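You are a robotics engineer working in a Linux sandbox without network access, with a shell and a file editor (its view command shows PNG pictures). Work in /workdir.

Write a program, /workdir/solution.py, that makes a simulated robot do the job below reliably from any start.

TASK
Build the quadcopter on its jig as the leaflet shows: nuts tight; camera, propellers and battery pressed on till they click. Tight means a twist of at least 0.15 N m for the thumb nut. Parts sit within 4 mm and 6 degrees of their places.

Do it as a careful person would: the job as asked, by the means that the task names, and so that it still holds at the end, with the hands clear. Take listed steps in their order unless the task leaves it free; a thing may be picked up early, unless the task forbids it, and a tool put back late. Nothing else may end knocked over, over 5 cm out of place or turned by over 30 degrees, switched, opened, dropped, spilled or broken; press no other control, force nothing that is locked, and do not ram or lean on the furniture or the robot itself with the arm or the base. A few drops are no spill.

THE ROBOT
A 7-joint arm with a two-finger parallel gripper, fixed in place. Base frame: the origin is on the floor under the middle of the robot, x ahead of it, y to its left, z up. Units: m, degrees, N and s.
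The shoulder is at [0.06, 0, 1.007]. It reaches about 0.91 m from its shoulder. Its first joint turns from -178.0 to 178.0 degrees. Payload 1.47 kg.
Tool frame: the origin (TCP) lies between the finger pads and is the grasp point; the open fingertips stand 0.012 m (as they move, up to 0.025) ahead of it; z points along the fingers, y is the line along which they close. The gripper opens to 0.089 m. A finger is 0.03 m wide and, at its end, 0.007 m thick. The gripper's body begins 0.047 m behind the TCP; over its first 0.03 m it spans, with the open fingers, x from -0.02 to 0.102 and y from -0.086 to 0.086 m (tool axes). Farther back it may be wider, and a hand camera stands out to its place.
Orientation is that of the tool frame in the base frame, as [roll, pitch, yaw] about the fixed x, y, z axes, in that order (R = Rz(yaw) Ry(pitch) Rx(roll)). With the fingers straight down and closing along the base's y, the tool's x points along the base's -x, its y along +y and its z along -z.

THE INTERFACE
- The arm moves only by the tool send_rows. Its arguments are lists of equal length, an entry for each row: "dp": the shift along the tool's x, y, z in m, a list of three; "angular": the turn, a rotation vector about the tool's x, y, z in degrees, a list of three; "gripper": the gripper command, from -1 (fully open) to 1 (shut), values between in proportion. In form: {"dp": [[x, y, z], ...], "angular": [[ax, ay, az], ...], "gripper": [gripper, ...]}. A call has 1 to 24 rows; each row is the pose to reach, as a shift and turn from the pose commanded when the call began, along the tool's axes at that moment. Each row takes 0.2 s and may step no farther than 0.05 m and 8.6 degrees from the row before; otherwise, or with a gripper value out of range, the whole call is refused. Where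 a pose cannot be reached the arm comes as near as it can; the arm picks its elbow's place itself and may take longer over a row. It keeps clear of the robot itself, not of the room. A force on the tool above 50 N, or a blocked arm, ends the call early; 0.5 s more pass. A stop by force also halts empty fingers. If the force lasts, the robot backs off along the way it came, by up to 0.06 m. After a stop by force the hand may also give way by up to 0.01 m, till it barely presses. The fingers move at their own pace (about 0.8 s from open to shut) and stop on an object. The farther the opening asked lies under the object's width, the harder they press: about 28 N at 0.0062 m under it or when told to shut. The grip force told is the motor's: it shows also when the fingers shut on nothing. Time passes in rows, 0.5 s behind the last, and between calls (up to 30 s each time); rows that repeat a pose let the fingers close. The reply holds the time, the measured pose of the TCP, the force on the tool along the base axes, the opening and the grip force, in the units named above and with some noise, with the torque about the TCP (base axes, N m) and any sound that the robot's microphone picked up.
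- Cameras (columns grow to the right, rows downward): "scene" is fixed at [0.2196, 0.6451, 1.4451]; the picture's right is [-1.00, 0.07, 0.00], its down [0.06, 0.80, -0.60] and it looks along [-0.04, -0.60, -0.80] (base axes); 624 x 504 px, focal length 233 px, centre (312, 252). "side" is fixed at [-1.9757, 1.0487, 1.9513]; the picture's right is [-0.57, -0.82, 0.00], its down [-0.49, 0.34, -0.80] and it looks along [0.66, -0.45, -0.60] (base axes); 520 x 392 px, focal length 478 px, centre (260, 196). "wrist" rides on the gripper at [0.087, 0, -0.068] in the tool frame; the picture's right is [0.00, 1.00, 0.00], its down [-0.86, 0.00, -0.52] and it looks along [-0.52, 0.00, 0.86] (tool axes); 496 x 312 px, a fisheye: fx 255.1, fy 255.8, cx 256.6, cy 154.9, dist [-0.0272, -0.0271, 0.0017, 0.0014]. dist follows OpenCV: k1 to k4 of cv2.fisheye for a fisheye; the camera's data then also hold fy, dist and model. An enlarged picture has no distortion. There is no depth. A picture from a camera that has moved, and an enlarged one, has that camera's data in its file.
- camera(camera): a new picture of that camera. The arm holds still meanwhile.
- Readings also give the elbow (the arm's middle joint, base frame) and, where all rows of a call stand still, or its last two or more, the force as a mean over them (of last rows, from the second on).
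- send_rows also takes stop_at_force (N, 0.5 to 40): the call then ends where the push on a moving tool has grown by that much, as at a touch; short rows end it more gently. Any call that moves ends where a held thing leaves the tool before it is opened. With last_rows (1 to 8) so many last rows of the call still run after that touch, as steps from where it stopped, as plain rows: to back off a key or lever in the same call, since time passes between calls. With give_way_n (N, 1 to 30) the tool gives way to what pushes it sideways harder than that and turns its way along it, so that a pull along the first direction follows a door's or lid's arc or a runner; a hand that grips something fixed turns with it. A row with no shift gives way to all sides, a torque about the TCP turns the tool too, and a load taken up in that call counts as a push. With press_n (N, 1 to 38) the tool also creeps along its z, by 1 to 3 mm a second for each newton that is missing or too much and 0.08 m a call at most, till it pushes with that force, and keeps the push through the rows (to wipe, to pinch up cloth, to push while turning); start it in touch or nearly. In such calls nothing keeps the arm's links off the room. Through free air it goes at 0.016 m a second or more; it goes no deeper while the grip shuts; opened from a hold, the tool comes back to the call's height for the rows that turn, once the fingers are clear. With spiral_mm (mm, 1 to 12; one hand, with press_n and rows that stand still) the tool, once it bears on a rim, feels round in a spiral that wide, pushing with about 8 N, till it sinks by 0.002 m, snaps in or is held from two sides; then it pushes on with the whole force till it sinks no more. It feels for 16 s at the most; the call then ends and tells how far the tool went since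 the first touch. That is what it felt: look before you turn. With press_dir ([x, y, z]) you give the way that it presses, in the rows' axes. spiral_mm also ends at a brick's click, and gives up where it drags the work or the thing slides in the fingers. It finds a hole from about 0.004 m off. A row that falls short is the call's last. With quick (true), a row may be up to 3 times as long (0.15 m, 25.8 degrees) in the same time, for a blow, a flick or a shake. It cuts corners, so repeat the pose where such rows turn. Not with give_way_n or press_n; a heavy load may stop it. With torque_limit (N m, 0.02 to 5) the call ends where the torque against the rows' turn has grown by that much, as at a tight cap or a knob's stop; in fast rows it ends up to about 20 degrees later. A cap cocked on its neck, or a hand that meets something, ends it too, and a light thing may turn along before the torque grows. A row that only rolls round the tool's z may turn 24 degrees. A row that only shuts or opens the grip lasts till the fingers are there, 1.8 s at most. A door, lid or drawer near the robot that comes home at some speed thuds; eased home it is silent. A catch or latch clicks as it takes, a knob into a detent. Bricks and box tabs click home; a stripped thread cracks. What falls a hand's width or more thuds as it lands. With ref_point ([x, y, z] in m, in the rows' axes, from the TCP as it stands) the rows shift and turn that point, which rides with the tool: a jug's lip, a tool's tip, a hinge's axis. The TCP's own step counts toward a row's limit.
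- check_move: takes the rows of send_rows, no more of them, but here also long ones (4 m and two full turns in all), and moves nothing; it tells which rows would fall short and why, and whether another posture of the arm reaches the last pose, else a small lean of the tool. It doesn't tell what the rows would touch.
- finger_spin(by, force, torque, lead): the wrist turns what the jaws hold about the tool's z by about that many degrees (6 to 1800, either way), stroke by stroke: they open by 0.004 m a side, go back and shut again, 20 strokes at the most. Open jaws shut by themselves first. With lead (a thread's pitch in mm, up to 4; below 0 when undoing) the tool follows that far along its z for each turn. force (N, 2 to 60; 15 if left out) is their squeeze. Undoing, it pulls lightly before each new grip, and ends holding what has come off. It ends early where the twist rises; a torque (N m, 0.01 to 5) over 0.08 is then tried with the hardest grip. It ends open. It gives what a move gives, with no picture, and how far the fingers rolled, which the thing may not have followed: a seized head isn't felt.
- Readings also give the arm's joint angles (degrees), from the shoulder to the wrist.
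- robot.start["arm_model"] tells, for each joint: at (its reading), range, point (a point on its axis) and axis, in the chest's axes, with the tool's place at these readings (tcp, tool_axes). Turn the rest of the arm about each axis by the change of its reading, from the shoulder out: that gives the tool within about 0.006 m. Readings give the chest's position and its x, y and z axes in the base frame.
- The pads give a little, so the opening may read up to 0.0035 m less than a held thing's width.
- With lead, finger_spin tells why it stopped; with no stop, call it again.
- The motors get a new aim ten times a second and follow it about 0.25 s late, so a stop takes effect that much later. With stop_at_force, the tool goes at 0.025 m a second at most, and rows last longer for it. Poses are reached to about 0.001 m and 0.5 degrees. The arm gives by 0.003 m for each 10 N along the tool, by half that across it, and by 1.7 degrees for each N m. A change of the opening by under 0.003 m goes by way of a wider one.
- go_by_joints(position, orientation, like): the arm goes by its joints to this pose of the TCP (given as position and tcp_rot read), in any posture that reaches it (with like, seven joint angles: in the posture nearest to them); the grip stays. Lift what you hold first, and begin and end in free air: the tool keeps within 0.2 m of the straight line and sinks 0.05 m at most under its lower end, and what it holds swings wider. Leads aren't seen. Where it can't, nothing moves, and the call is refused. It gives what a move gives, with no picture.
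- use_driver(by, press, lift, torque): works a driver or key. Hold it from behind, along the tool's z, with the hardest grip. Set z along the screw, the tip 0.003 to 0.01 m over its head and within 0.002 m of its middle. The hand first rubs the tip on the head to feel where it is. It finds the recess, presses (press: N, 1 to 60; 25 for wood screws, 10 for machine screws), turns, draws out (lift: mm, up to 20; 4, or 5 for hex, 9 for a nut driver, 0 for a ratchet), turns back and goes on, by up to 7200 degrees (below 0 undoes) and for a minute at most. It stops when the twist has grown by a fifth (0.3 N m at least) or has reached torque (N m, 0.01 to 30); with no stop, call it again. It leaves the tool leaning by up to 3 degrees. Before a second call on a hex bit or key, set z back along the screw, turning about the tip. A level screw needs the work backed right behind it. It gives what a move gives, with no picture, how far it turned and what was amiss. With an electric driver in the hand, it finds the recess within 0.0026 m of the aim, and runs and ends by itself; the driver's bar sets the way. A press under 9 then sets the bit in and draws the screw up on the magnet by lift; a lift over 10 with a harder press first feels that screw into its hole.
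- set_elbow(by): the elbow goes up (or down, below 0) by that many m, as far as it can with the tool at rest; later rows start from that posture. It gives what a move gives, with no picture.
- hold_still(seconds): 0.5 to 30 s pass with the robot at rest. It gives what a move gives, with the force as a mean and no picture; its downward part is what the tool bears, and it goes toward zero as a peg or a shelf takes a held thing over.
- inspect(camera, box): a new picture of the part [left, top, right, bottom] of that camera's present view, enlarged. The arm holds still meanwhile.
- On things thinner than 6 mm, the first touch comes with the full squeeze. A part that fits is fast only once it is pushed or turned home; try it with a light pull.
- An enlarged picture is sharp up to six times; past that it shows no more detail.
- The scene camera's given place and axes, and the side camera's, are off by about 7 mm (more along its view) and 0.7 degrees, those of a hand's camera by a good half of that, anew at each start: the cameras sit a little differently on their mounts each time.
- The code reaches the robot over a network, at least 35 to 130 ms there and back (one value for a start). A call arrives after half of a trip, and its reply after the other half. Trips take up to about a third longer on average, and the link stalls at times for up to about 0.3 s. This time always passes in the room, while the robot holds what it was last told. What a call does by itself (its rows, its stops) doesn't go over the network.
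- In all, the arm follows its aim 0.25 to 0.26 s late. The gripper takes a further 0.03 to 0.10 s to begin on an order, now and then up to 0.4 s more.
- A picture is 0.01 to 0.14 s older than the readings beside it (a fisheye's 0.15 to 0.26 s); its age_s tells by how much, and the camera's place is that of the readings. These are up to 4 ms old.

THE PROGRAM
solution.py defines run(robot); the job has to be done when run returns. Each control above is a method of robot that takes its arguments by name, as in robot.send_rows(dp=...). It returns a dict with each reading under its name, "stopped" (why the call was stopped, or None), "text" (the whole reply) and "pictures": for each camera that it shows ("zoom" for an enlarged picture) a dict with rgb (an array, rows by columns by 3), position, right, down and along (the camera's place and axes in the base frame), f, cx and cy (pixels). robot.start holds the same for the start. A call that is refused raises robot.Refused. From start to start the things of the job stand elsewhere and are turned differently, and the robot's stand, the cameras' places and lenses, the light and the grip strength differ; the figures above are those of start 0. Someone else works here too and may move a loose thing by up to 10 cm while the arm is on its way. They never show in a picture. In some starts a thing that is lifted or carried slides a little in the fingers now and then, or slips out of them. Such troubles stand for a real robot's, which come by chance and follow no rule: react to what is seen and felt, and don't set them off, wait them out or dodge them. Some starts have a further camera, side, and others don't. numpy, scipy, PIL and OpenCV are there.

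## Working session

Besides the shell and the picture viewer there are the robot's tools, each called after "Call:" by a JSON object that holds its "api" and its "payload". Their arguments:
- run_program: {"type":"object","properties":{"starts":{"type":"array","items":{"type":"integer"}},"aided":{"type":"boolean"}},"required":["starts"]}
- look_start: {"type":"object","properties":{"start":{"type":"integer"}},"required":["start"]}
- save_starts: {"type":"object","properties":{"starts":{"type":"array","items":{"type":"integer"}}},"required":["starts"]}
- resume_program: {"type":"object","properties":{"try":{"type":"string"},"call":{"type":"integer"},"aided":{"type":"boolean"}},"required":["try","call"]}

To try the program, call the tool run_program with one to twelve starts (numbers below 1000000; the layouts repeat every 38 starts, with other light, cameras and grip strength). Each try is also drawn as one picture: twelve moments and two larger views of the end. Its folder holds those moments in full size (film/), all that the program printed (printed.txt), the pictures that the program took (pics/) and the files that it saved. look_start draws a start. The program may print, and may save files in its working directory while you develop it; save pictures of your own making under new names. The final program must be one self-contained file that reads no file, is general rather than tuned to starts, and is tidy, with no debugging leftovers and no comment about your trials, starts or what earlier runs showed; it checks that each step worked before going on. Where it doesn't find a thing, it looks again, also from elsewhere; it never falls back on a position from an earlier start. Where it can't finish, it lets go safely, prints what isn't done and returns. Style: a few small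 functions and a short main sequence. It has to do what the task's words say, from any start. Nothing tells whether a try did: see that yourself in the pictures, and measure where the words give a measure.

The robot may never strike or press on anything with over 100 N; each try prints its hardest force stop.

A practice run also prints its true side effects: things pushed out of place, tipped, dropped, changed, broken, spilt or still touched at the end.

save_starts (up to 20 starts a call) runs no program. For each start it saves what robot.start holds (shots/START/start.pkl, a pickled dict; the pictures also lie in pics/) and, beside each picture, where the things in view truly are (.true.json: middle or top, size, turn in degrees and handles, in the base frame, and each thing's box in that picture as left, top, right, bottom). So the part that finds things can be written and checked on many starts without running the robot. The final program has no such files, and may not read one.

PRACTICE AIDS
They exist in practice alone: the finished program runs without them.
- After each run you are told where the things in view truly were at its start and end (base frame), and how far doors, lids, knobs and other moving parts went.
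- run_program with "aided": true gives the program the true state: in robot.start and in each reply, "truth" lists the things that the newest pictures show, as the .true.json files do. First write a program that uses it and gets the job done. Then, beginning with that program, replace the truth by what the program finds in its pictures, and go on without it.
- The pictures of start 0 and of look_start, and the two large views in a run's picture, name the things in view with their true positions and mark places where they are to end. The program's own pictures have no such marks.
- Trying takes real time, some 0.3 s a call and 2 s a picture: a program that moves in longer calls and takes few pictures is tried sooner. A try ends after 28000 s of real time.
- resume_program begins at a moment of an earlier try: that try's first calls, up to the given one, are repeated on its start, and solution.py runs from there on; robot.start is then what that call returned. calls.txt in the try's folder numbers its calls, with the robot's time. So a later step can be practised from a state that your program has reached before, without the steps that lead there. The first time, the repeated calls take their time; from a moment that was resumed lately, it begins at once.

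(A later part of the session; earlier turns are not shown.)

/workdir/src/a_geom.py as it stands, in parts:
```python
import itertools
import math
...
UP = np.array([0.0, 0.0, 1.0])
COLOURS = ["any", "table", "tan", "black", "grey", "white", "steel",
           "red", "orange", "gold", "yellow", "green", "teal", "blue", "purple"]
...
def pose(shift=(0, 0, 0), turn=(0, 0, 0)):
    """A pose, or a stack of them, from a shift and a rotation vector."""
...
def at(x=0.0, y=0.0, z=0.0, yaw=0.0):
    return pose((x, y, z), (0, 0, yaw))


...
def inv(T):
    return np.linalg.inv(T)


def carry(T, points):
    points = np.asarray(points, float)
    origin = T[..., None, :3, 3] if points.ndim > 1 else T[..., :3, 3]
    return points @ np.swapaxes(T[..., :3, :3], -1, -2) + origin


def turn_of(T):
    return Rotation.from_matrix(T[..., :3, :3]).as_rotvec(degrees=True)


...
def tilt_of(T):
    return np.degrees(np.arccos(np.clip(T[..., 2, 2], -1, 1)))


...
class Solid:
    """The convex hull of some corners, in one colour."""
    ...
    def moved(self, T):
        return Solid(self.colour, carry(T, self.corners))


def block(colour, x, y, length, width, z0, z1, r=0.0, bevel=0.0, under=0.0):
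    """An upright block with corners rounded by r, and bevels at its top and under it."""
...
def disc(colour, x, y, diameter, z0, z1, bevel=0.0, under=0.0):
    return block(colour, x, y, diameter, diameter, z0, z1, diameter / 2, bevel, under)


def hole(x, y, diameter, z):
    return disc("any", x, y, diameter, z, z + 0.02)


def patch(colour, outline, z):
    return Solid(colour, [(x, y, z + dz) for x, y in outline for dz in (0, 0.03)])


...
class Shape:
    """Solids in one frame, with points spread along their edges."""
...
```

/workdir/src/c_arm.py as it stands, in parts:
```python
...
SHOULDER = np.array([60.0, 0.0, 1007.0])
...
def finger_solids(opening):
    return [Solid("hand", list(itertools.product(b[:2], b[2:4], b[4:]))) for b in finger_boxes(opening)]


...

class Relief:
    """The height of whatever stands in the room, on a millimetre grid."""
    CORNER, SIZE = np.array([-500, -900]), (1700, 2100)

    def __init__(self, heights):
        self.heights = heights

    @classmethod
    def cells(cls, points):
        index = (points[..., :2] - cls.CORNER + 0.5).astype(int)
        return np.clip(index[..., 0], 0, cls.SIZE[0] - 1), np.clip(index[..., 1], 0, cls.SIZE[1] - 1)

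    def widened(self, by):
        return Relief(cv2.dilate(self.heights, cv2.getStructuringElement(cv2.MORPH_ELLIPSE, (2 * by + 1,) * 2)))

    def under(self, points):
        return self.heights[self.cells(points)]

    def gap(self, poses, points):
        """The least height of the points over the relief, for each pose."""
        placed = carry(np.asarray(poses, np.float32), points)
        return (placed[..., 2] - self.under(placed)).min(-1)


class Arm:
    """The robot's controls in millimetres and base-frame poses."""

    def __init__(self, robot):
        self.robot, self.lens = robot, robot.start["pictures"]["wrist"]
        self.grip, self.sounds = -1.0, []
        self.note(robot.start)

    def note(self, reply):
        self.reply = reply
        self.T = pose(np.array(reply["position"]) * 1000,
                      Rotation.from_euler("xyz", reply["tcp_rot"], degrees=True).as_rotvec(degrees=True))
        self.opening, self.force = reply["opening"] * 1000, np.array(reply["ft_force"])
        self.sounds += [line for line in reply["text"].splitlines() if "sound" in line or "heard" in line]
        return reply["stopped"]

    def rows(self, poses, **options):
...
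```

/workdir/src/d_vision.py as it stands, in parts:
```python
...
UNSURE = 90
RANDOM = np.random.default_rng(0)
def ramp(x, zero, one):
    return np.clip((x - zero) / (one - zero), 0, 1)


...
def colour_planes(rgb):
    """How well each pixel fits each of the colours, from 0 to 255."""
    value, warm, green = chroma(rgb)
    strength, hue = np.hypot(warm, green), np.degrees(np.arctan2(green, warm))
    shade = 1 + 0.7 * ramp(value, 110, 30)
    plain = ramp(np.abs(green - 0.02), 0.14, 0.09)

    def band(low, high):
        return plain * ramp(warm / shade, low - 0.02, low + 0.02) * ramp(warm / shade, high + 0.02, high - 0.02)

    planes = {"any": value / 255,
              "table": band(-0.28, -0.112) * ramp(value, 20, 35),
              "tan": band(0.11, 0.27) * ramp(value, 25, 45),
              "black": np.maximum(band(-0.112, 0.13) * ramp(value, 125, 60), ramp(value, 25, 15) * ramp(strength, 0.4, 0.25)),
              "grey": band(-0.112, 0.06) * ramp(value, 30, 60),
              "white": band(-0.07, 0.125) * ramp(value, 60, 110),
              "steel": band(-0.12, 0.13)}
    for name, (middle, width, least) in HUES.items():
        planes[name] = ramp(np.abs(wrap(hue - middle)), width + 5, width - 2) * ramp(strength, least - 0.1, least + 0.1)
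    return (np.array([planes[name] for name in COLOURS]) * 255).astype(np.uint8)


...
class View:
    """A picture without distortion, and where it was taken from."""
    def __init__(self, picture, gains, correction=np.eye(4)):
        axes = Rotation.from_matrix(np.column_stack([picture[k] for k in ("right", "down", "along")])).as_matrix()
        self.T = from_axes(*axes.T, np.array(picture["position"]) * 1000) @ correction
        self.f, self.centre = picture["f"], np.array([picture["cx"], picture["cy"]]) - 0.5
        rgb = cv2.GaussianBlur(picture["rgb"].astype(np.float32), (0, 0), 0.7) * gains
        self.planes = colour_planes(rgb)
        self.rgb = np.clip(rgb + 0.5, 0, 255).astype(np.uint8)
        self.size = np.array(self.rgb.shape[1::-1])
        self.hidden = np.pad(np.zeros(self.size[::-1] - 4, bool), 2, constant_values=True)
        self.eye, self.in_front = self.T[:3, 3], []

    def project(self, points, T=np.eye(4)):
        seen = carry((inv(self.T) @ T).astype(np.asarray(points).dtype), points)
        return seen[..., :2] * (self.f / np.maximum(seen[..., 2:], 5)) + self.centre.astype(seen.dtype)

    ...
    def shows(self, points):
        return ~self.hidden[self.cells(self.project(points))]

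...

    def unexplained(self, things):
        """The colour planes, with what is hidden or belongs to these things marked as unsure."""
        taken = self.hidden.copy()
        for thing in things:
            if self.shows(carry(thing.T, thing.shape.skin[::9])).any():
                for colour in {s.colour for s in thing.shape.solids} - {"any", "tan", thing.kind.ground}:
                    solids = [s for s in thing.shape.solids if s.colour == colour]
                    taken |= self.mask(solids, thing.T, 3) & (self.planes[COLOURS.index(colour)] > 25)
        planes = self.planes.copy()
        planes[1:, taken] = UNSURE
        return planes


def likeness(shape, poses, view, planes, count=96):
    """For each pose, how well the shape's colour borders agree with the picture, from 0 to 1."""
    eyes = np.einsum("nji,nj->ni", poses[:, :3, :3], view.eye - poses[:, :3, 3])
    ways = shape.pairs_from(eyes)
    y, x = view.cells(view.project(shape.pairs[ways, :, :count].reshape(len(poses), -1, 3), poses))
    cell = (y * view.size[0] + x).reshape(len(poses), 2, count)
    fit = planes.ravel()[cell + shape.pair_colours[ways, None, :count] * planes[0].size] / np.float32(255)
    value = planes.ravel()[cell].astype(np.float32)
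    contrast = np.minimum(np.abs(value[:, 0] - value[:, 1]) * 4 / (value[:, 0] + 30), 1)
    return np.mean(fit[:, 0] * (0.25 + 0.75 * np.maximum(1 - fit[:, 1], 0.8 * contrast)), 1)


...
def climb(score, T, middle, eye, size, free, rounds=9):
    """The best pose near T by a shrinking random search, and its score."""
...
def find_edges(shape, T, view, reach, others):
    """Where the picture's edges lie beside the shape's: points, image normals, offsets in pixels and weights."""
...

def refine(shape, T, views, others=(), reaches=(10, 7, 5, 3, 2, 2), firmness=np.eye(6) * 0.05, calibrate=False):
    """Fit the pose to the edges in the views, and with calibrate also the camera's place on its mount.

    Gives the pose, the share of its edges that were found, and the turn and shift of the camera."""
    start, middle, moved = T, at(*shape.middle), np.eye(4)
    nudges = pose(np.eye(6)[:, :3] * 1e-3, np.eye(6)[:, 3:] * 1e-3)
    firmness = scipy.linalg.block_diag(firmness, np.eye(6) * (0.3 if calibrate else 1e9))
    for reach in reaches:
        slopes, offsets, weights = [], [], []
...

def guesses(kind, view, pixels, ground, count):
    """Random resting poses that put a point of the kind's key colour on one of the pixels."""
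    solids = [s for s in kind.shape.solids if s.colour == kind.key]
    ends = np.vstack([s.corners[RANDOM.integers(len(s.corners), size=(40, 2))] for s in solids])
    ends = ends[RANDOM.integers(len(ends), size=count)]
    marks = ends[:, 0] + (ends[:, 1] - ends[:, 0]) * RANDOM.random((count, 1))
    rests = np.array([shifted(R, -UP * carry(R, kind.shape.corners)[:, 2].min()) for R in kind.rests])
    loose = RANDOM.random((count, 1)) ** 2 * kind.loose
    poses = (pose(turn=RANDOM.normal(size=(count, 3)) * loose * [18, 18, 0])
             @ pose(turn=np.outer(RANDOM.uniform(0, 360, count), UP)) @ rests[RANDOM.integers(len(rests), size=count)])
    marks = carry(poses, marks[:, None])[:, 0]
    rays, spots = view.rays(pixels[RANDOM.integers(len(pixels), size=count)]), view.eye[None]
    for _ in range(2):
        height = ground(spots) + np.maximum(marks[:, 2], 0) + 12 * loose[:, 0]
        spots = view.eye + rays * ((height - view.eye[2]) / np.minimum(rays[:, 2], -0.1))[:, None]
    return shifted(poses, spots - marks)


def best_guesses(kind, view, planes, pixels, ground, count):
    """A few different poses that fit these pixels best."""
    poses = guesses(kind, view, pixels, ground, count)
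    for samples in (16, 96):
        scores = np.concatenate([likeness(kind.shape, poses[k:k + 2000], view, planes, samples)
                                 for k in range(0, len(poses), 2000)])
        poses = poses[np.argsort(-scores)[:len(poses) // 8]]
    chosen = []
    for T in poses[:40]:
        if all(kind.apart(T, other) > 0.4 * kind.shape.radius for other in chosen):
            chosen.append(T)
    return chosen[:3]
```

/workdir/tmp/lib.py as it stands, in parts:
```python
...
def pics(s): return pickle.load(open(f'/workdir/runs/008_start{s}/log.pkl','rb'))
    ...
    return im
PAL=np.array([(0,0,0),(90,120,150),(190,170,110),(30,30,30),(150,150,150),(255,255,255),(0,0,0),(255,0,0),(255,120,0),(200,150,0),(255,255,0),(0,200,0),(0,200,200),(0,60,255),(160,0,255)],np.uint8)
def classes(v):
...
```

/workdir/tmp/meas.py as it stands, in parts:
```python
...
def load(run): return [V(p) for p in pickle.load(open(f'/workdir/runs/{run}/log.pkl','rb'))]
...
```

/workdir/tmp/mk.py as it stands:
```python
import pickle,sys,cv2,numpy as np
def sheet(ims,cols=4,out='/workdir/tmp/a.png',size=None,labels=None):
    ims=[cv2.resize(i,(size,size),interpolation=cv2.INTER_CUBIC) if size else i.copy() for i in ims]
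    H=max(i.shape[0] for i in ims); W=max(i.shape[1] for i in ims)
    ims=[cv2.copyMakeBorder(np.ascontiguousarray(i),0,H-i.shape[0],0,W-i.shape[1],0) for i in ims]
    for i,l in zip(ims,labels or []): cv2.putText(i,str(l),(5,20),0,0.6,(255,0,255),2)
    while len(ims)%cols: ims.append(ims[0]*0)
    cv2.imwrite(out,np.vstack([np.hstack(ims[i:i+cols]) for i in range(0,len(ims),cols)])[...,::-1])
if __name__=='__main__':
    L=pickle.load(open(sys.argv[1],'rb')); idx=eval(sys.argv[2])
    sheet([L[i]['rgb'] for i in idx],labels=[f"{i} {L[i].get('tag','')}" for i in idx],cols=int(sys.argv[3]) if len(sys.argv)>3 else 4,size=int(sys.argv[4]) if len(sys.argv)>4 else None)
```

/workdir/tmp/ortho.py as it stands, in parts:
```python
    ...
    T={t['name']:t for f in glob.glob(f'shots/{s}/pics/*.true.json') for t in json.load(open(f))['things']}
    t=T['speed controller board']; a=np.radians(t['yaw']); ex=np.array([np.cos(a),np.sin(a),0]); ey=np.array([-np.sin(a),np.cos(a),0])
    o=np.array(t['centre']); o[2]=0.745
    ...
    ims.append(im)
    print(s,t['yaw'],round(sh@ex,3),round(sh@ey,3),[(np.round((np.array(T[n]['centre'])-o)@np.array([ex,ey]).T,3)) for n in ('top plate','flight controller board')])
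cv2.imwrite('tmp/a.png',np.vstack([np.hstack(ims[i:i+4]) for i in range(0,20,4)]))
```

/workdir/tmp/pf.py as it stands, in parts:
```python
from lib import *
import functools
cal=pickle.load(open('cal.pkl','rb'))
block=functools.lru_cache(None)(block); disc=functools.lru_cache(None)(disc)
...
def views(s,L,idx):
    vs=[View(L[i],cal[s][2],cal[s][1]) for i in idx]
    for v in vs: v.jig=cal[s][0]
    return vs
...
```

```bash
cd /workdir && cat > src/b_parts.py <<'E'


# ---------------------------------------------------------------- the kit (x to the front, z up from a part's underside)

SIGNS = (-1, 1)
CORNERS = list(itertools.product(SIGNS, SIGNS))
ALL_ROUND = range(0, 360, 15)
ACROSS, ALONG = (0, 180), (90, 270)

# Two opposite faces: their middle, the headings they run along, their distance, length and height.
Faces = namedtuple("Faces", "middle headings width length height merit", defaults=[0])


class Kind:
    """A sort of thing: its shape, the colour it is found by, how it may lie and where it may be held."""

    def __init__(self, name, solids, key, faces=(), turns=1, rests=(), loose=1.0, ground=None):
        self.name, self.shape, self.key, self.faces = name, Shape(solids), key, faces
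        self.loose, self.ground = loose, ground
        self.rests = [np.eye(4)] * max(2 * len(rests), 1) + [pose(turn=turn) for turn in rests]
        self.twins = pose(turn=np.outer(np.arange(turns) * 360 / turns, UP))

    def apart(self, A, B):
        """How far the points of the thing lie apart in two poses, on average."""
        points = self.shape.skin[::5]
        return np.linalg.norm(carry(A @ self.twins, points) - carry(B, points), axis=2).mean(1).min()


class Thing:
    def __init__(self, kind, T, loose=True):
        self.kind, self.shape, self.T, self.loose = kind, kind.shape, T, loose

    @property
    def middle(self):
        return carry(self.T, self.shape.middle)

    @property
    def skin(self):
        return carry(self.T, self.shape.skin)


def wall(colour, x, y, yaw, length, thickness, z0, z1, lead):
    """A guide wall whose inner face stands at x, y and has a lead-in at its top."""
    section = (0, z0), (thickness, z0), (thickness, z1), (lead, z1), (0, z1 - 1.3 * lead)
    return Solid(colour, carry(at(x, y, 0, yaw), [(u, s * length / 2, z) for s in SIGNS for u, z in section]))


def board(name, colour, extras):
    solids = [block(colour, 0, 0, 41, 41, 3.2, 4.8, r=3), *extras,
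              *[block("white", 0, 18 * s, 16, 5, 4.8, 8) for s in SIGNS],
              *[disc("yellow", 15.25 * a, 15.25 * b, 7.5, 0, 8) for a, b in CORNERS],
              *[hole(15.25 * a, 15.25 * b, 4.5, 8) for a, b in CORNERS]]
    return Kind(name, solids, colour, [Faces((0, 0, 4.5), ACROSS, 41, 34, 3)], loose=0.5)


def motor_arm(colour):
    solids = [block("black", -50.2, 0, 80.5, 14, 0, 6, r=2), disc("black", 0, 0, 27.6, 0, 6),
              disc("steel", 0, 0, 22, 6, 9.4), disc(colour, 0, 0, 24, 9.4, 20.1, bevel=0.8),
              disc("steel", 0, 0, 4, 20.1, 30, bevel=0.8), block("white", -47.5, 0, 5, 8, 6, 8.5),
              hole(-84.5, 0, 4.3, 6), hole(-66.5, 0, 4.3, 6)]
    faces = [Faces((x, 0, 3), ACROSS, 14, 40, 6, (x + 33) / 100) for x in (-33, -44, -60)]
    faces += [Faces((0, 0, 14.5), ALL_ROUND, 24, 2, 10, -0.3)]
    return Kind(f"{colour} motor arm", solids, colour, faces, rests=[(95, 0, 0), (-95, 0, 0)])


def propeller(colour, pitch):
    outline = (5, 2.5), (10, 4.8), (16, 6.6), (23, 7.5), (30, 7.1), (37, 6.3), (43, 5), (48, 2)
    blade = carry(pose((0, 0, 4.4), (pitch, 0, 0)), [(x, a * y, b / 2) for x, y in outline for a, b in CORNERS])
    solids = [disc(colour, 0, 0, 13.9, 0, 8.6), hole(0, 0, 5.4, 8.6),
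              Solid(colour, blade), Solid(colour, blade * [-1, -1, 1])]
    return Kind(f"{colour} propeller", solids, colour, [Faces((0, 0, 4.3), ACROSS, 14, 2, 8.6)], turns=2)


JIG = Kind("jig", [
    block("grey", 6, 0, 195, 195, -8, 0, bevel=0.5), block("blue", 11, 0, 122, 40, 0, 9.5),
    patch("yellow", [(88, 15.6), (88, -15.6), (101.8, 0)], 0),
    wall("blue", 80.4, 0, 0, 24, 4, 0, 14.7, 1.5), wall("blue", -58.4, 0, 180, 24, 4, 0, 14.7, 1.5),
    *[wall("blue", 8 + 58 * a, 29.4 * b, 90 * b, 10, 4, 0, 14.7, 1.5) for a, b in CORNERS],
    *[disc("blue", 66 * a, 76 * b, 22, 0, 12.5, bevel=0.4) for a, b in CORNERS]], "blue", loose=0, ground="grey")
CARDS = [
    Kind("arm card", [
        block("tan", 0, 0, 270, 255, 0, 6),
        *[disc("black", x, 65 * s, 3.3, 6, 14) for x in (-100, -35) for s in SIGNS],
        *[block("black", x, 65 * s + y, 10, width, 6, 15.5) for x in (40, 105) for s in SIGNS
          for y, width in ((-22, 6), (38, 20))]], "tan", loose=0),
    Kind("plate card", [
        block("tan", 0, 0, 309, 247, 0, 6),
        *[disc("black", 125, y, 4, 6, 15) for y in (-95, -45, 15, 75)],
        *[block("black", x, y, 8, width, 6, 15.3) for x in (-107, -43) for y, width in ((-89.5, 40), (-3.5, 28), (77, 26))],
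        *[block("black", 52, y, 22, 22, 6, 12) for y in (-92, -20)]], "tan", loose=0)]

BOTTOM = Kind("bottom plate", [
    block("black", 11, 0, 138, 58, 0, 3, r=7.5),
    *[disc("steel", x * a, y * b, 3, 3, 8.6, bevel=0.6) for x, y in ((12, 11), (23.55, 24.8)) for a, b in CORNERS],
    *[disc("steel", 44 * s, 0, 5, 3, 49, bevel=1) for s in SIGNS],
    *[wall("orange", 68, 9.9 * s, 90 * s, 18, 2.7, 3, 10.8, 1) for s in SIGNS],
    *[wall("orange", 68 + 10.2 * s, 0, 90 - 90 * s, 18, 1.7, 3, 7.8, 0.8) for s in SIGNS]], "orange",
    [*[Faces((x, 0, 1.5), ACROSS, 58, 40, 3, -abs(x - 11) / 100) for x in (11, -8, 32)],
     Faces((44, 0, 31), ALL_ROUND, 5, 2, 34, -0.5), Faces((-44, 0, 31), ALL_ROUND, 5, 2, 34, -0.8)])
CLAMP = Kind("clamp plate", [
    block("grey", 0, 0, 108, 44, 0, 3, r=5.2), *[hole(44 * s, 0, 5.6, 3) for s in SIGNS],
    *[disc("steel", 15.25 * a, 15.25 * b, 3, 3, 21.8, bevel=1) for a, b in CORNERS]], "grey",
    [*[Faces((x, 0, 1.5), ACROSS, 44, 40, 3, -abs(x) / 100) for x in (0, -18, 18, -34, 34)],
     *[Faces((15.25 * s, 0, 12), ACROSS, 33.5, 2, 16, -0.6) for s in SIGNS],
     *[Faces((0, 15.25 * s, 12), ALONG, 33.5, 2, 16, -0.6) for s in SIGNS]], turns=2)
TOP = Kind("top plate", [
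    block("black", 0, 0, 116, 42, 0, 3, r=7.2), *[hole(44 * s, 0, 5.7, 3) for s in SIGNS],
    *[wall("orange", 0, 15.35 * s, 90 * s, 36, 3.1, 3, 9, 1.2) for s in SIGNS],
    *[wall("orange", 27.35 * s, 0, 90 - 90 * s, 20, 3.1, 3, 6.5, 1) for s in SIGNS]], "orange",
    [Faces((0, 0, 1.5), ACROSS, 42, 40, 3), Faces((0, 0, 6), ACROSS, 37, 36, 6, -0.3)], turns=2)
SPEED_BOARD = board("speed controller", "green", [
    disc("any", 0, 0, 7, 0, 13.7).moved(pose((-19.8, 0, 4.8), (0, -90, 0))),
    disc("black", 0, 0, 6, 0, 13).moved(pose((-19.8, 0, 5.6), (0, -90, 0))),
    *[block("black", 9 * a, 6 * b, 5.7, 4.5, 4.8, 5.7) for a in (-1, 0, 1) for b in (-1.5, -0.5, 0.5, 1.5)]][1:])
FLIGHT_BOARD = board("flight controller", "purple", [
    block("black", -4, 0, 12.2, 12.2, 4.8, 5.8), block("white", 6, 0, 4, 4, 4.8, 4.85),
    patch("white", [(7.8, 6.3), (7.8, -6.3), (16.2, 0)], 4.8)])
ARMS = {colour: motor_arm(colour) for colour in ("yellow", "red")}
PROPELLERS = {"yellow": propeller("yellow", -20), "red": propeller("red", 20)}
CAMERA = Kind("camera", [
    block("white", 0, 0, 18, 19, 0, 20, r=0.9, bevel=0.5, under=0.5),
    disc("black", 0, 0, 12.2, 8, 18, bevel=0.5).moved(pose((0, 0, 12.6), (0, 90, 0)))], "white",
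    [Faces((0, 0, 10), ACROSS, 19, 16, 18)])
SLEEVE = Kind("sleeve", [disc("teal", 0, 0, 11.9, 0, 23.8), hole(0, 0, 6.7, 23.8)], "teal",
              [Faces((0, 0, 12), ALL_ROUND, 12, 2, 23)], turns=12, rests=[(90, 0, 0)])
NUT = Kind("thumb nut", [disc("gold", 0, 0, 13.5, 0, 4.2), disc("gold", 0, 0, 23.8, 4.2, 13), hole(0, 0, 5.7, 13)],
           "gold", [Faces((0, 0, 8.6), ALL_ROUND, 24, 2, 8.6)], turns=12, rests=[(50, 0, 0)])
BATTERY = Kind("battery", [block("blue", 0, 0, 54, 30, 0, 23.6, r=2, bevel=1.2, under=1.2)], "blue",
               [Faces((0, 0, 12), ACROSS, 30, 48, 20), Faces((0, 0, 12), ALONG, 54, 26, 20, -0.3)], turns=2)

# The leaflet's steps: each part's seat on the bottom plate, how far it is guided there, and how it is made fast.
Step = namedtuple("Step", "kind seat guided fix", defaults=[None])
MOTORS = [(colour, at(66.3 * a, 75.8 * b, 3, math.degrees(math.atan2(13.8 * b, 11.55 * a))))
          for colour, a, b in (("yellow", -1, -1), ("red", -1, 1), ("red", 1, -1), ("yellow", 1, 1))]
STEPS = [Step(BOTTOM, at(), 5.2),
         *[Step(ARMS[colour], seat, 5.6) for colour, seat in MOTORS],
         Step(CLAMP, at(z=9), 40),
         Step(SPEED_BOARD, at(z=12), 19),
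         Step(FLIGHT_BOARD, at(z=20), 11),
         Step(CAMERA, at(68, 0, 3), 7.8, "click"),
         *[Step(SLEEVE, at(44 * s, 0, 12), 37) for s in SIGNS],
         Step(TOP, at(z=36), 13),
         *[Step(NUT, at(44 * s, 0, 39), 10, "screw") for s in SIGNS],
         *[Step(PROPELLERS[colour], seat @ at(z=20.1), 10, "click") for colour, seat in MOTORS],
         Step(BATTERY, at(z=39), 6, "click")]
SEARCH_ORDER = [SPEED_BOARD, FLIGHT_BOARD, BOTTOM, TOP, BATTERY, SLEEVE, NUT, *ARMS.values(), *PROPELLERS.values(),
                CLAMP, CAMERA]
E
python3 - <<'E'
s=open('/workdir/src/b_parts.py').read()
s=s.replace('''    disc("any", 0, 0, 7, 0, 13.7).moved(pose((-19.8, 0, 4.8), (0, -90, 0))),
    disc("black", 0, 0, 6, 0, 13).moved(pose((-19.8, 0, 5.6), (0, -90, 0))),''','''    disc("navy", 0, 0, 7, 0, 13.7).moved(pose((-19.8, 0, 4.8), (0, -90, 0))),''').replace("1.5)]][1:])","1.5)]])")
open('/workdir/src/b_parts.py','w').write(s)
s=open('/workdir/src/a_geom.py').read()
s=s.replace('"white", "steel",','"white", "steel", "navy",')
s=s.replace("import itertools","import functools\nimport itertools")
open('/workdir/src/a_geom.py','w').write(s)

s=open('/workdir/src/d_vision.py').read()
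s=s.replace('''"steel": band(-0.12, 0.13)}''','''"steel": band(-0.12, 0.13),
              "navy": ramp(value, 100, 50) * ramp(warm, 0.05, -0.1)}''')
i=s.index('    def unexplained'); j=s.index('def likeness')
s=s[:i]+'''    def claim(self, thing):
        """The pixels that this thing accounts for."""
        key = thing.kind.name, thing.T.tobytes()
        if key not in self.claims:
            self.claims[key] = False
            if self.shows(thing.skin).any():
                for colour in {s.colour for s in thing.shape.solids} - {"any", "tan", thing.kind.ground}:
                    solids = [s for s in thing.shape.solids if s.colour == colour]
                    self.claims[key] |= self.mask(solids, thing.T, 3) & (self.planes[COLOURS.index(colour)] > 25)
        return self.claims[key]

    def unexplained(self, things):
        """The colour planes, with what is hidden or belongs to these things marked as unsure."""
        taken = self.hidden.copy()
        for thing in things:
            taken |= self.claim(thing)
        planes = self.planes.copy()
        np.copyto(planes[1:], UNSURE, where=taken)
        return planes


'''+s[j:]
s=s.replace("self.eye, self.in_front = self.T[:3, 3], []","self.eye, self.in_front, self.claims = self.T[:3, 3], [], {}")
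i=s.index('def refine'); j=s.index('def guesses')
s=s[:i]+'''def refine(shape, T, views, spread, others=(), prior=None, pivot=None, reaches=(10, 7, 5, 3, 2, 2), mount=1e-4):
    """Fit the pose to the edges in the views, and tell what share of the edges was found.

    It may stray from the prior by about spread (shifts and turns, in the pivot's axes). With a mount of some
    millimetres, the camera's place on the hand is fitted too and the views are moved with it."""
    prior = T if prior is None else prior
    pivot = at(*carry(T, shape.middle)) if pivot is None else pivot
    nudges = pose(np.eye(6)[:, :3] * 1e-3, np.eye(6)[:, 3:] * 1e-3)
    firmness = np.diag(1 / np.array([*spread, *[mount] * 3, *[mount / 5] * 3]) ** 2)
    for reach in reaches:
        rows = []
        for view in views:
            points, normals, offset, merit = find_edges(shape, T, view, reach, [*others, *view.in_front])
            moves = np.concatenate([pivot @ nudges @ inv(pivot), view.T @ inv(nudges) @ inv(view.T)])
            slopes = np.sum((view.project(points, moves) - view.project(points)) * normals, 2).T * 1e3
            error = 0.4 + 0.08 * view.f / np.linalg.norm(pivot[:3, 3] - view.eye)
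            rows.append((slopes, offset, merit, merit * 60 / max(len(merit), 100) / error ** 2))
        J, offset, merit, weight = (np.concatenate(column) for column in zip(*rows))
        drift = inv(pivot) @ T @ inv(prior) @ pivot
        drift, step = np.concatenate([drift[:3, 3], turn_of(drift), np.zeros(6)]), np.zeros(12)
        for _ in range(6):
            trust = weight / (1 + ((offset - J @ step) / (0.35 * reach)) ** 2) ** 2
            step = np.linalg.solve(J.T @ (J * trust[:, None]) + firmness + np.eye(12) * 0.02,
                                   J.T @ (trust * offset) - firmness @ drift)
        T = pivot @ pose(step[:3], step[3:6]) @ inv(pivot) @ T
        for view in views if mount > 0.1 else ():
            view.T[:] = view.T @ pose(step[6:9], step[9:])
    found = (np.abs(offset - J @ step) < 1.8) * np.minimum(merit * 5, 1)
    return T, found.sum() / max(len(found), 20)


'''+s[j:]
i=s.index('def best_guesses')
s=s[:i]+'''def best_guesses(kind, view, planes, pixels, ground, count):
    """A few different poses that fit these pixels best, with their scores."""
    poses = guesses(kind, view, pixels, ground, count)
    for samples in (16, 96):
        scores = np.concatenate([likeness(kind.shape, poses[k:k + 2000], view, planes, samples)
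                                 for k in range(0, len(poses), 2000)])
        order = np.argsort(-scores)[:len(poses) // 8]
        poses, scores = poses[order], scores[order]
    chosen = []
    for score, T in zip(scores[:30], poses):
        if len(chosen) < 4 and all(kind.apart(T, other) > 0.4 * kind.shape.radius for _, other in chosen):
            chosen.append((score, T))
    return chosen


def key_pixels(kind, planes):
    """The pixels in patches of the kind's key colour."""
    mask = cv2.morphologyEx((planes[COLOURS.index(kind.key)] > 140).astype(np.uint8), cv2.MORPH_OPEN, np.ones((2, 2)))
    return np.argwhere(mask)[:, ::-1]
'''
open('/workdir/src/d_vision.py','w').write(s)

s=open('/workdir/src/c_arm.py').read()
i=s.index('class Relief'); j=s.index('class Arm')
s=s[:i]+'''class Relief:
    """The height of whatever stands in the room, on a millimetre grid that starts at the frame's origin."""

    def __init__(self, frame, heights):
        self.frame, self.heights, self.into = frame, heights, inv(frame)

    def cells(self, local):
        index = (local[..., :2] + 0.5).astype(np.int32)
        return tuple(np.clip(index[..., k], 0, self.heights.shape[k] - 1) for k in (0, 1))

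    def with_things(self, things):
        heights = self.heights.copy()
        for thing in things:
            for area, top in solid_tops(thing.shape, (self.into @ thing.T).tobytes(), heights.shape):
                np.maximum(heights[area], top, out=heights[area])
        return Relief(self.frame, heights)

    def widened(self, by):
        return Relief(self.frame, cv2.dilate(self.heights, cv2.getStructuringElement(cv2.MORPH_ELLIPSE, (2 * by + 1,) * 2)))

    def under(self, points):
        return self.heights[self.cells(carry(self.into, points))] + self.frame[2, 3]

    def gap(self, poses, points):
        """The least height of the points over the relief, for each pose."""
        placed = carry((self.into @ poses).astype(np.float32), points.astype(np.float32), np.float32)
        return (placed[..., 2] - self.heights[self.cells(placed)]).min(-1)


@functools.lru_cache(64)
def solid_tops(shape, placement, size):
    """The grid area and the top surface of each of a shape's solids."""
    T, tops = np.frombuffer(placement).reshape(4, 4), []
    for solid in shape.solids:
        corners, planes = carry(T, solid.corners), solid.planes @ inv(T)
        low, high = (np.clip(c[:2], 0, size).astype(int) for c in (corners.min(0), corners.max(0) + 2))
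        x, y = np.ogrid[low[0]:high[0], low[1]:high[1]]
        top, bottom = corners[:, 2].max(), corners[:, 2].min()
        for a, b, c, d in planes:
            level = (0.3 * math.hypot(a, b) - d - a * x - b * y) / (c if abs(c) > 1e-6 else 1e-6)
            top, bottom = (np.minimum(top, level), bottom) if c > -1e-6 else (top, np.maximum(bottom, level))
        tops.append((np.s_[low[0]:high[0], low[1]:high[1]], np.where(top >= bottom, top, -999).astype(np.float32)))
    return tops


'''+s[j:]
open('/workdir/src/c_arm.py','w').write(s)
s=open('/workdir/src/a_geom.py').read()
s=s.replace('''def carry(T, points):
    points = np.asarray(points, float)
''','''def carry(T, points):
    points = np.asarray(points)
''')
open('/workdir/src/a_geom.py','w').write(s)
s=open('/workdir/src/c_arm.py').read()
s=s.replace("points.astype(np.float32), np.float32)","points.astype(np.float32))")
open('/workdir/src/c_arm.py','w').write(s)
E
cat > src/e_bench.py <<'E'


# ---------------------------------------------------------------- what lies on the bench

LEVEL = (20, 20, 20, 0.01, 0.01, 20)
FLAT = (20, 20, 0.3, 0.01, 0.01, 20)
FREE = (5, 5, 3, 8, 8, 20)
GRID = at(-520, -800), (900, 1400)


def on_plane(view, pixels, height):
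    rays = view.rays(pixels)
    return view.eye + rays * ((height - view.eye[2]) / np.minimum(rays[:, 2], -0.05))[:, None]


def grid_points(frame, size, step):
    x, y = np.mgrid[0:size[0]:step, 0:size[1]:step]
    return carry(frame, np.column_stack([x.ravel(), y.ravel(), np.zeros(x.size)])), x.shape


def find_jig(view):
    """The jig's likeliest pose in one picture of the bench, and its score."""
    planes = view.unexplained([])
    pixels = key_pixels(JIG, planes)
    if len(pixels) < 20:
        return None, 0

    def anywhere_below_the_shoulder(spots):
        return SHOULDER[2] - RANDOM.uniform(220, 320, len(spots))

    poses = [T for _, T in best_guesses(JIG, view, planes, pixels, anywhere_below_the_shoulder, 40000)]
    poses += [T @ at(16, 0, 0, 180) for T in poses]
    score = functools.partial(likeness, JIG.shape, view=view, planes=planes)
    return max((climb(score, T, JIG.shape.middle, view.eye, 5, (4, 0, 0, 0.6), 14) for T in poses), key=lambda r: r[1])


def table_mask(views, frame, things):
    """Which cells of a 2 mm grid show the bare bench top in some view, and which may be hidden by known things."""
    points, size = grid_points(frame, GRID[1], 2)
    bare, covered = np.zeros((2, len(points)), bool)
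    for view in views:
        cells, shown = view.cells(view.project(points)), view.shows(points)
        table = (view.planes[COLOURS.index("table")] > 100).astype(np.uint8)
        bare |= shown & (cv2.morphologyEx(table, cv2.MORPH_OPEN, np.ones((3, 3)))[cells] > 0)
        for thing in things:
            if view.shows(thing.skin).any():
                covered |= shown & view.mask(thing.shape.solids, thing.T, 3)[cells]
    count, labels, stats, _ = cv2.connectedComponentsWithStats(bare.reshape(size).astype(np.uint8))
    return np.isin(labels, 1 + np.flatnonzero(stats[1:, 4] > 300)), covered.reshape(size)


def surroundings(views, jig, things):
    """The bench top, a wall wherever it ends but at the front, and all else that stands on it, as a relief."""
    frame = jig @ at(z=-8) @ GRID[0]
    bare, covered = table_mask(views, frame, things)
    outline = cv2.approxPolyDP(cv2.convexHull(cv2.findNonZero(bare.astype(np.uint8))), 2, True)
    top = cv2.fillConvexPoly(np.zeros(bare.shape, np.uint8), outline, 1) > 0
    strange = cv2.morphologyEx((top & ~bare & ~covered).astype(np.uint8), cv2.MORPH_OPEN, np.ones((4, 4)))
    upright = cv2.morphologyEx(strange, cv2.MORPH_OPEN, cv2.getStructuringElement(cv2.MORPH_ELLIPSE, (45, 45)))
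    upright = cv2.dilate(upright, np.ones((35, 35))) * strange
    heights = 30 * strange + np.minimum(5 * np.cumsum(upright[::-1], 0)[::-1], 290) * upright
    last = np.flatnonzero(top.sum(1) > 0.8 * top.sum(1).max())[-1]
    front = (np.arange(len(top))[:, None] > last) & top[last]
    heights = np.where(top, heights, np.where(front, -200, 1500)).astype(np.float32)
    return Relief(frame, cv2.resize(heights, GRID[1][::-1], interpolation=cv2.INTER_NEAREST))


class Scene:
    """The fixtures and parts that have been found, and the room around them."""

    def __init__(self, jig, views):
        self.jig = Thing(JIG, jig, loose=False)
        self.things = [self.jig]
        self.table = jig[2, 3] - 8
        self.chart(views)

    def chart(self, views):
        self.backdrop = surroundings(views, self.jig.T, self.things)
        standing = self.backdrop.heights > 100
        self.clear = Relief(self.backdrop.frame, cv2.erode(standing.astype(np.float32), np.ones((21, 21))) * 999
                            + (cv2.dilate(self.backdrop.heights, np.ones((41, 41))) < -100) * np.float32(999))
        self.bare = Relief(self.backdrop.frame, np.zeros_like(self.backdrop.heights))

    def loose(self, kind=None):
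        return [t for t in self.things if t.loose and kind in (None, t.kind)]

    def missing(self, kind):
        return sum(step.kind is kind for step in STEPS) - sum(t.kind is kind for t in self.things)

    def relief(self, *without):
        return self.backdrop.with_things([t for t in self.things if t not in without])

    def around(self, thing):
        """What may hide a part of this thing."""
        return [(t.shape.solids, t.T) for t in self.things if t is not thing and t.kind not in CARDS
                and np.linalg.norm(t.middle - thing.middle) < t.shape.radius + thing.shape.radius + 20]

    def settle(self, thing, views, planes, ground, size):
        """Move the thing to where it fits the views best, and tell how well it fits there."""
        kind, points = thing.kind, thing.shape.skin[::max(len(thing.shape.skin) // 120, 1)]

        def score(poses):
            gap = ground.gap(poses, points)
            fit = np.mean([likeness(kind.shape, poses, view, planes[view]) for view in views], 0)
            return fit - 0.01 * np.maximum(-gap - 1, 0) - 0.003 * np.maximum(gap - 1, 0)

        if size:
            free = (2, 3, 3, 2) if kind.loose else (0, 0, 0, 0.3)
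            thing.T, _ = climb(score, thing.T, kind.shape.middle, views[0].eye, size, free, 11)
        thing.T, found = refine(kind.shape, thing.T, views, FREE if kind.loose else FLAT, self.around(thing))
        return (min(score(thing.T[None])[0], 0.85) + min(found, 0.75)) / 1.6

    @staticmethod
    def views_of(thing, views, least=0.0):
        """Up to three of the views that show the most of this thing."""
        shares = np.array([view.shows(thing.skin).mean() for view in views])
        ranks = shares - [0.02 * np.linalg.norm((thing.middle - view.eye)[:2]) / 100 for view in views]
        return [views[k] for k in np.argsort(-ranks)[:3] if shares[k] >= max(0.8 * shares.max(), least)]

    def search(self, kind, views, ground):
        """The likeliest thing of this kind in what the views leave unexplained, and how well it fits."""
        planes, guessed = {view: view.unexplained(self.things) for view in views}, []
        for view in views:
            pixels = key_pixels(kind, planes[view])
            spots = on_plane(view, pixels, self.table + 8)
            off = [np.linalg.norm((spots - v.eye)[:, :2], axis=1) + 999 * ~v.shows(spots) for v in views]
            pixels = pixels[(np.argmin(off, 0) == views.index(view)) & (self.clear.under(spots) < self.table + 1)]
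            area = len(pixels) * ((view.eye[2] - self.table) / view.f) ** 2
            if area > 25:
                count = int(np.clip(area * 5, 2500, 20000))
                guessed += best_guesses(kind, view, planes[view], pixels, ground.under, count)
        best = None, 0
        for score, T in sorted(guessed, key=lambda g: -g[0])[:7]:
            if score > max(0.3, best[1] - 0.3):
                for start in (T, T @ at(yaw=180))[:1 + (kind in (SPEED_BOARD, FLIGHT_BOARD, *CARDS))]:
                    thing = Thing(kind, start, loose=kind not in CARDS)
                    fit = self.settle(thing, self.views_of(thing, views), planes, ground, 3 if kind.loose else 8)
                    best = max(best, (thing, fit), key=lambda b: b[1])
        return best

    def update(self, views, kinds=SEARCH_ORDER):
        """Measure the loose parts in these views anew, forget those that have gone, and look for missing ones."""
        ground = self.bare.with_things([t for t in self.things if not t.loose])
        for thing in self.loose():
            seeing = self.views_of(thing, views, 0.75)
            if seeing:
                planes = {view: view.unexplained([t for t in self.things if t is not thing]) for view in seeing}
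                trials = [Thing(thing.kind, thing.T) for _ in range(2)]
                self.things.remove(thing)
                fits = [self.settle(t, seeing, planes, ground, size) for t, size in zip(trials, (0, 3))]
                if max(fits) > SURE:
                    thing.T, thing.fit = trials[np.argmax(fits)].T, max(fits)
                    self.things.append(thing)
        for kind in kinds:
            for _ in range(self.missing(kind)):
                thing, fit = self.search(kind, views, ground)
                if fit < SURE:
                    break
                thing.fit = fit
                self.things.append(thing)


SURE = 0.5
E
cat > tmp/t9.py <<'E'
from lib import *
import json,glob
cal=pickle.load(open('cal.pkl','rb'))
def truth(s):
    seen={}
    for f in glob.glob(f'../shots/{s}/pics/*.true.json'):
        for t in json.load(open(f))['things']: seen[tuple(t['centre'])]=t
    return list(seen.values())
def mk(p,s):
    v=View(p,cal[s][2],cal[s][1]); tool=pose(np.array(p['tcp'])*1000,Rotation.from_euler('xyz',p['rot'],degrees=True).as_rotvec(degrees=True))
    v.hidden|=v.mask(finger_solids(89)+[Solid('any',list(itertools.product((-22,22),(-60,60),(-77,-47))))],tool); return v
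def topview(sc,vs):
    P,size=grid_points(sc.backdrop.frame@at(130,280,8),(650,1000),1); best=np.full(len(P),9.); im=np.zeros((len(P),3),np.uint8)
    for v in vs:
        d=np.linalg.norm((P-v.eye)[:,:2],axis=1)/330+9*~v.shows(P)+(v.f<300)*3; k=d<best; best[k]=d[k]; im[k]=v.rgb[v.cells(v.project(P[k]))]
    im=(255*(im.reshape(*size,3)/255.)**.7).astype(np.uint8); h=sc.relief().under(P).reshape(size)-sc.table
    e=(cv2.morphologyEx(np.minimum(h,120).astype('f'),cv2.MORPH_GRADIENT,np.ones((2,2)))>2.5); im[e]=(255,0,255); im[h>100]//=2
    return im
if __name__=='__main__':
  ims=[]
  for s in eval(sys.argv[1]):
    L=pics(s); t=time.time(); w=mk(L[0],s); vs=[mk(p,s) for p in L if p['tag']=='survey' ]+[mk(L[2],s)]
    sc=Scene(cal[s][0],[w])
    for k in CARDS:
        th,fit=sc.search(k,[w],sc.bare); th.T,q=refine(k.shape,th.T,vs,FLAT,reaches=(16,10,7,5,3,2)); sc.things.append(th); print(k.name,'%.2f %.2f'%(fit,q),(inv(cal[s][0])@th.T)[:3,3],end=' ')
    sc.chart([w]+vs); t1=time.time(); sc.update(vs); sc.chart([w]+vs); print('\nstart',s,'%.1f %.1f s'%(t1-t,time.time()-t1),'missing',[k.name for k in SEARCH_ORDER if sc.missing(k)])
    tr=truth(s); o=[]
    for th in sc.loose():
        c=(th.skin.min(0)+th.skin.max(0))/2; x=min(tr,key=lambda x:np.linalg.norm(np.array(x['centre'])*1000-th.middle)); d=np.linalg.norm(np.array(x['centre'])*1000-th.middle)
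        o.append('%s %.2f'%(''.join(w[0] for w in th.kind.name.split())+th.kind.name[1],th.fit)+(' d%.0f t%.0f/%.0f'%(d,tilt_of(th.T),x['tilt']) if d<25 else ' t%.0f'%tilt_of(th.T)))
    print(' | '.join(o)); ims.append(topview(sc,[w]+vs))
  sheet(ims,2)
E
cd tmp && sed -i 's/(255,255,255),(0,0,0),(255,0,0)/(255,255,255),(0,0,0),(0,0,80),(255,0,0)/' lib.py && python3 t9.py "(0,1,2,4,5,6)"
```

```text
arm card 0.86 0.83 [  23.58 -261.73   -8.19] plate card 0.55 0.54 [ 21.69 257.85  -7.68] 
start 0 7.0 20.8 s missing ['speed controller', 'flight controller']
bpo 0.83 d10 t5/0 | tpo 0.92 d3 t2/0 | ba 0.95 t6 | sl 0.95 d2 t2/0 | sl 0.95 d1 t2/0 | tnh 1.00 t25 | tnh 1.00 t3 | ymae 0.86 d1 t13/14 | ymae 0.87 d2 t8/10 | rmae 0.94 d5 t7/7 | rmae 0.91 d2 t4/3 | ype 0.92 d2 t17/18 | ype 0.92 d3 t2/0 | rpe 1.00 d2 t11/13 | rpe 0.89 d5 t3/0 | cpl 0.90 d2 t2/0 | ca 0.95 t2
arm card 0.76 0.73 [  27.07 -262.02   -8.31] plate card 0.77 0.75 [ -4.15 271.88  -8.47] 
start 1 3.4 16.0 s missing ['speed controller']
fcl 0.78 d2 t1/0 | bpo 0.87 d2 t1/0 | tpo 0.96 d1 t3/0 | ba 1.00 t2 | sl 1.00 d2 t2/0 | sl 1.00 d1 t0/0 | tnh 1.00 d1 t2/0 | tnh 1.00 t11 | ymae 0.85 d1 t0/0 | ymae 0.94 d2 t98/98 | rmae 0.96 d2 t4/4 | rmae 0.91 d4 t4/1 | ype 1.00 d2 t6/6 | ype 0.99 d2 t2/0 | rpe 1.00 d5 t13/12 | rpe 1.00 d3 t7/0 | cpl 1.00 d2 t11/12 | ca 0.98 t3
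arm card 0.86 0.94 [  25.61 -261.74   -8.25] plate card 0.52 0.38 [  45.31 -257.71   -8.11] 
start 2 3.8 15.8 s missing ['speed controller', 'flight controller', 'top plate', 'sleeve']
bpo 1.00 d2 t2/3 | ba 0.93 t31 | sl 0.98 d1 t0/0 | tnh 1.00 d2 t1/0 | tnh 1.00 t3 | ymae 0.90 d1 t1/0 | ymae 0.81 d3 t1/0 | rmae 0.85 d2 t5/6 | rmae 0.96 d1 t8/8 | ype 1.00 d2 t7/7 | ype 0.98 d1 t1/1 | rpe 1.00 d2 t1/0 | rpe 1.00 d1 t15/16 | cpl 1.00 d2 t15/12 | ca 0.85 t2
arm card 0.70 0.61 [  36.65 -286.65   -8.36] plate card 0.53 0.32 [ 78.77 258.35  -7.83] 
start 4 3.9 23.2 s missing []
scp 0.81 d1 t1/0 | fcl 0.70 d1 t2/0 | bpo 0.92 d3 t5/4 | tpo 0.90 d1 t2/0 | ba 1.00 t9 | sl 1.00 d3 t11/0 | sl 0.99 d0 t1/0 | tnh 1.00 d2 t19/0 | tnh 1.00 t1 | ymae 0.92 d1 t3/0 | ymae 0.81 d2 t2/0 | rmae 0.96 d0 t5/3 | rmae 0.87 d1 t9/6 | ype 1.00 d1 t2/0 | ype 1.00 d7 t3/0 | rpe 1.00 d2 t2/0 | rpe 1.00 d2 t2/0 | cpl 1.00 d2 t9/9 | ca 0.98 t6
arm card 0.80 0.72 [  68.56 -268.57   -7.98] Traceback (most recent call last):
  File "/workdir/tmp/t9.py", line 25, in <module>
    th,fit=sc.search(k,[w],sc.bare); th.T,q=refine(k.shape,th.T,vs,FLAT,reaches=(16,10,7,5,3,2)); sc.things.append(th); print(k.name,'%.2f %.2f'%(fit,q),(inv(cal[s][0])@th.T)[:3,3],end=' ')
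                                                           ^^^^
AttributeError: 'NoneType' object has no attribute 'T'
```

View /workdir/tmp/a.png

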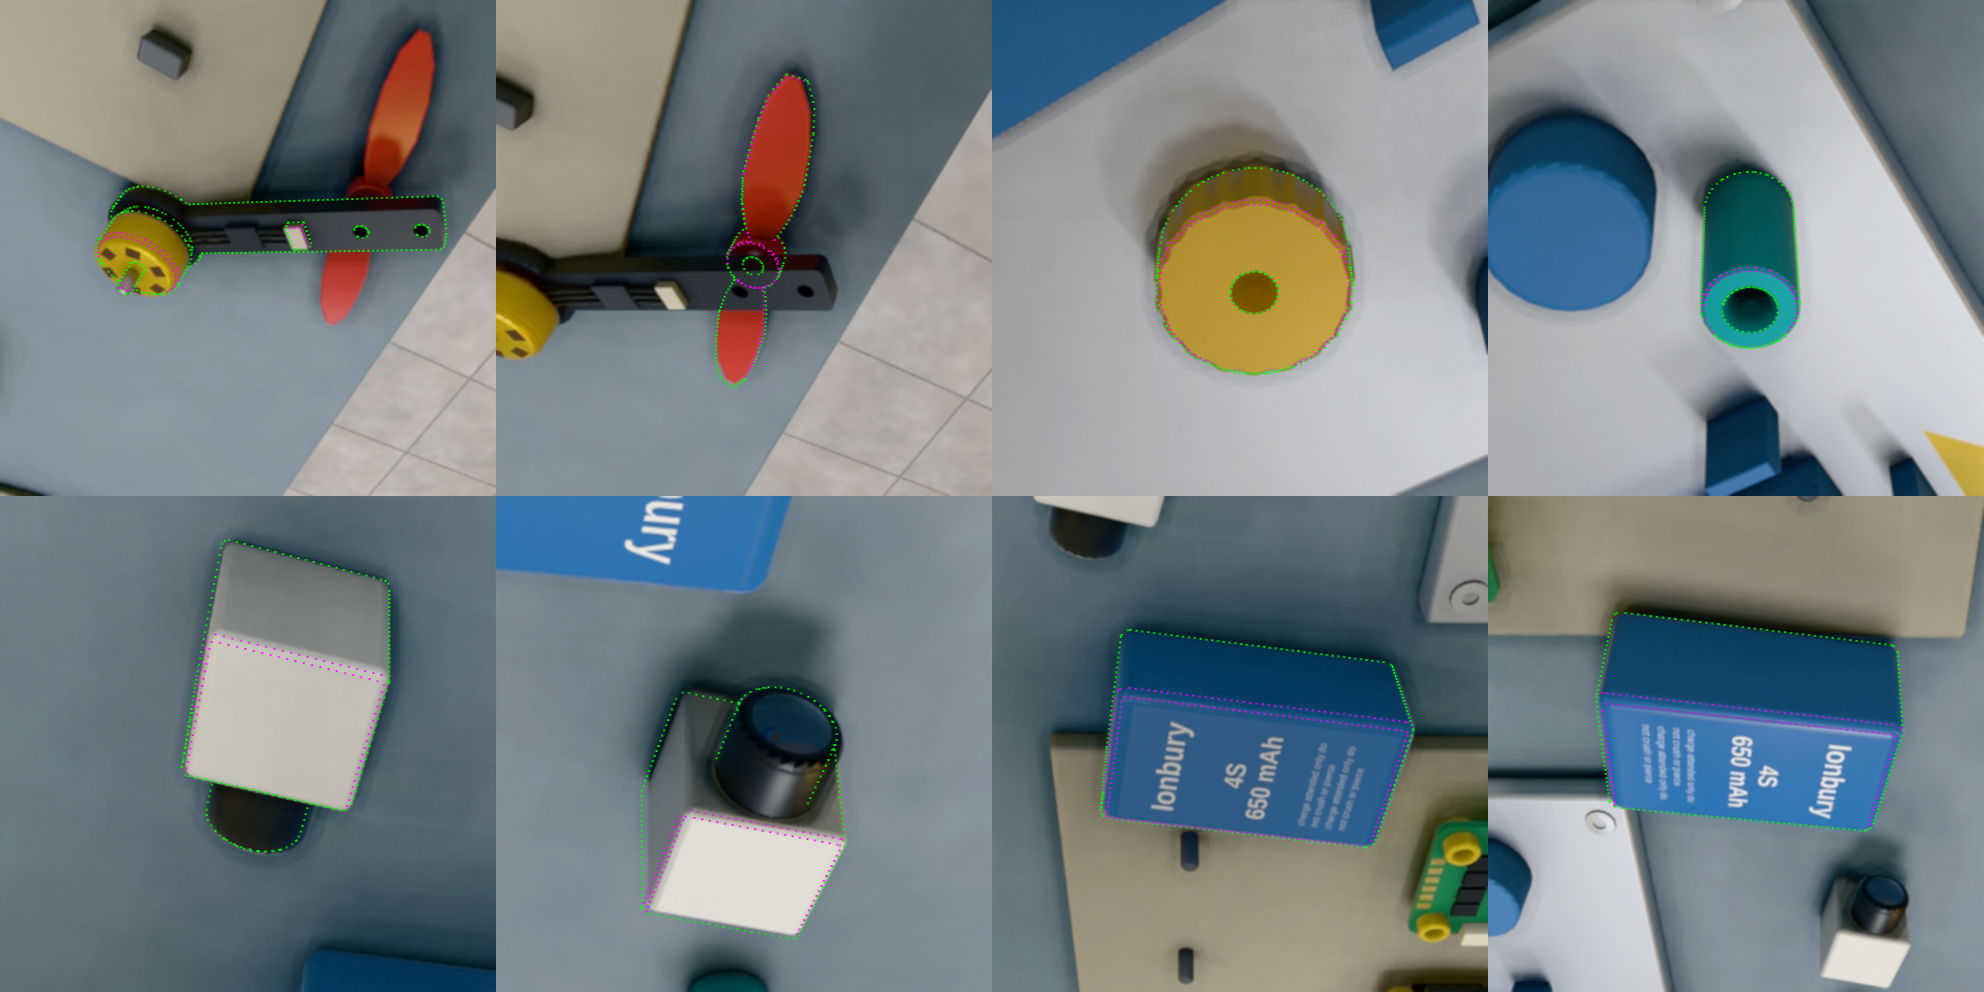

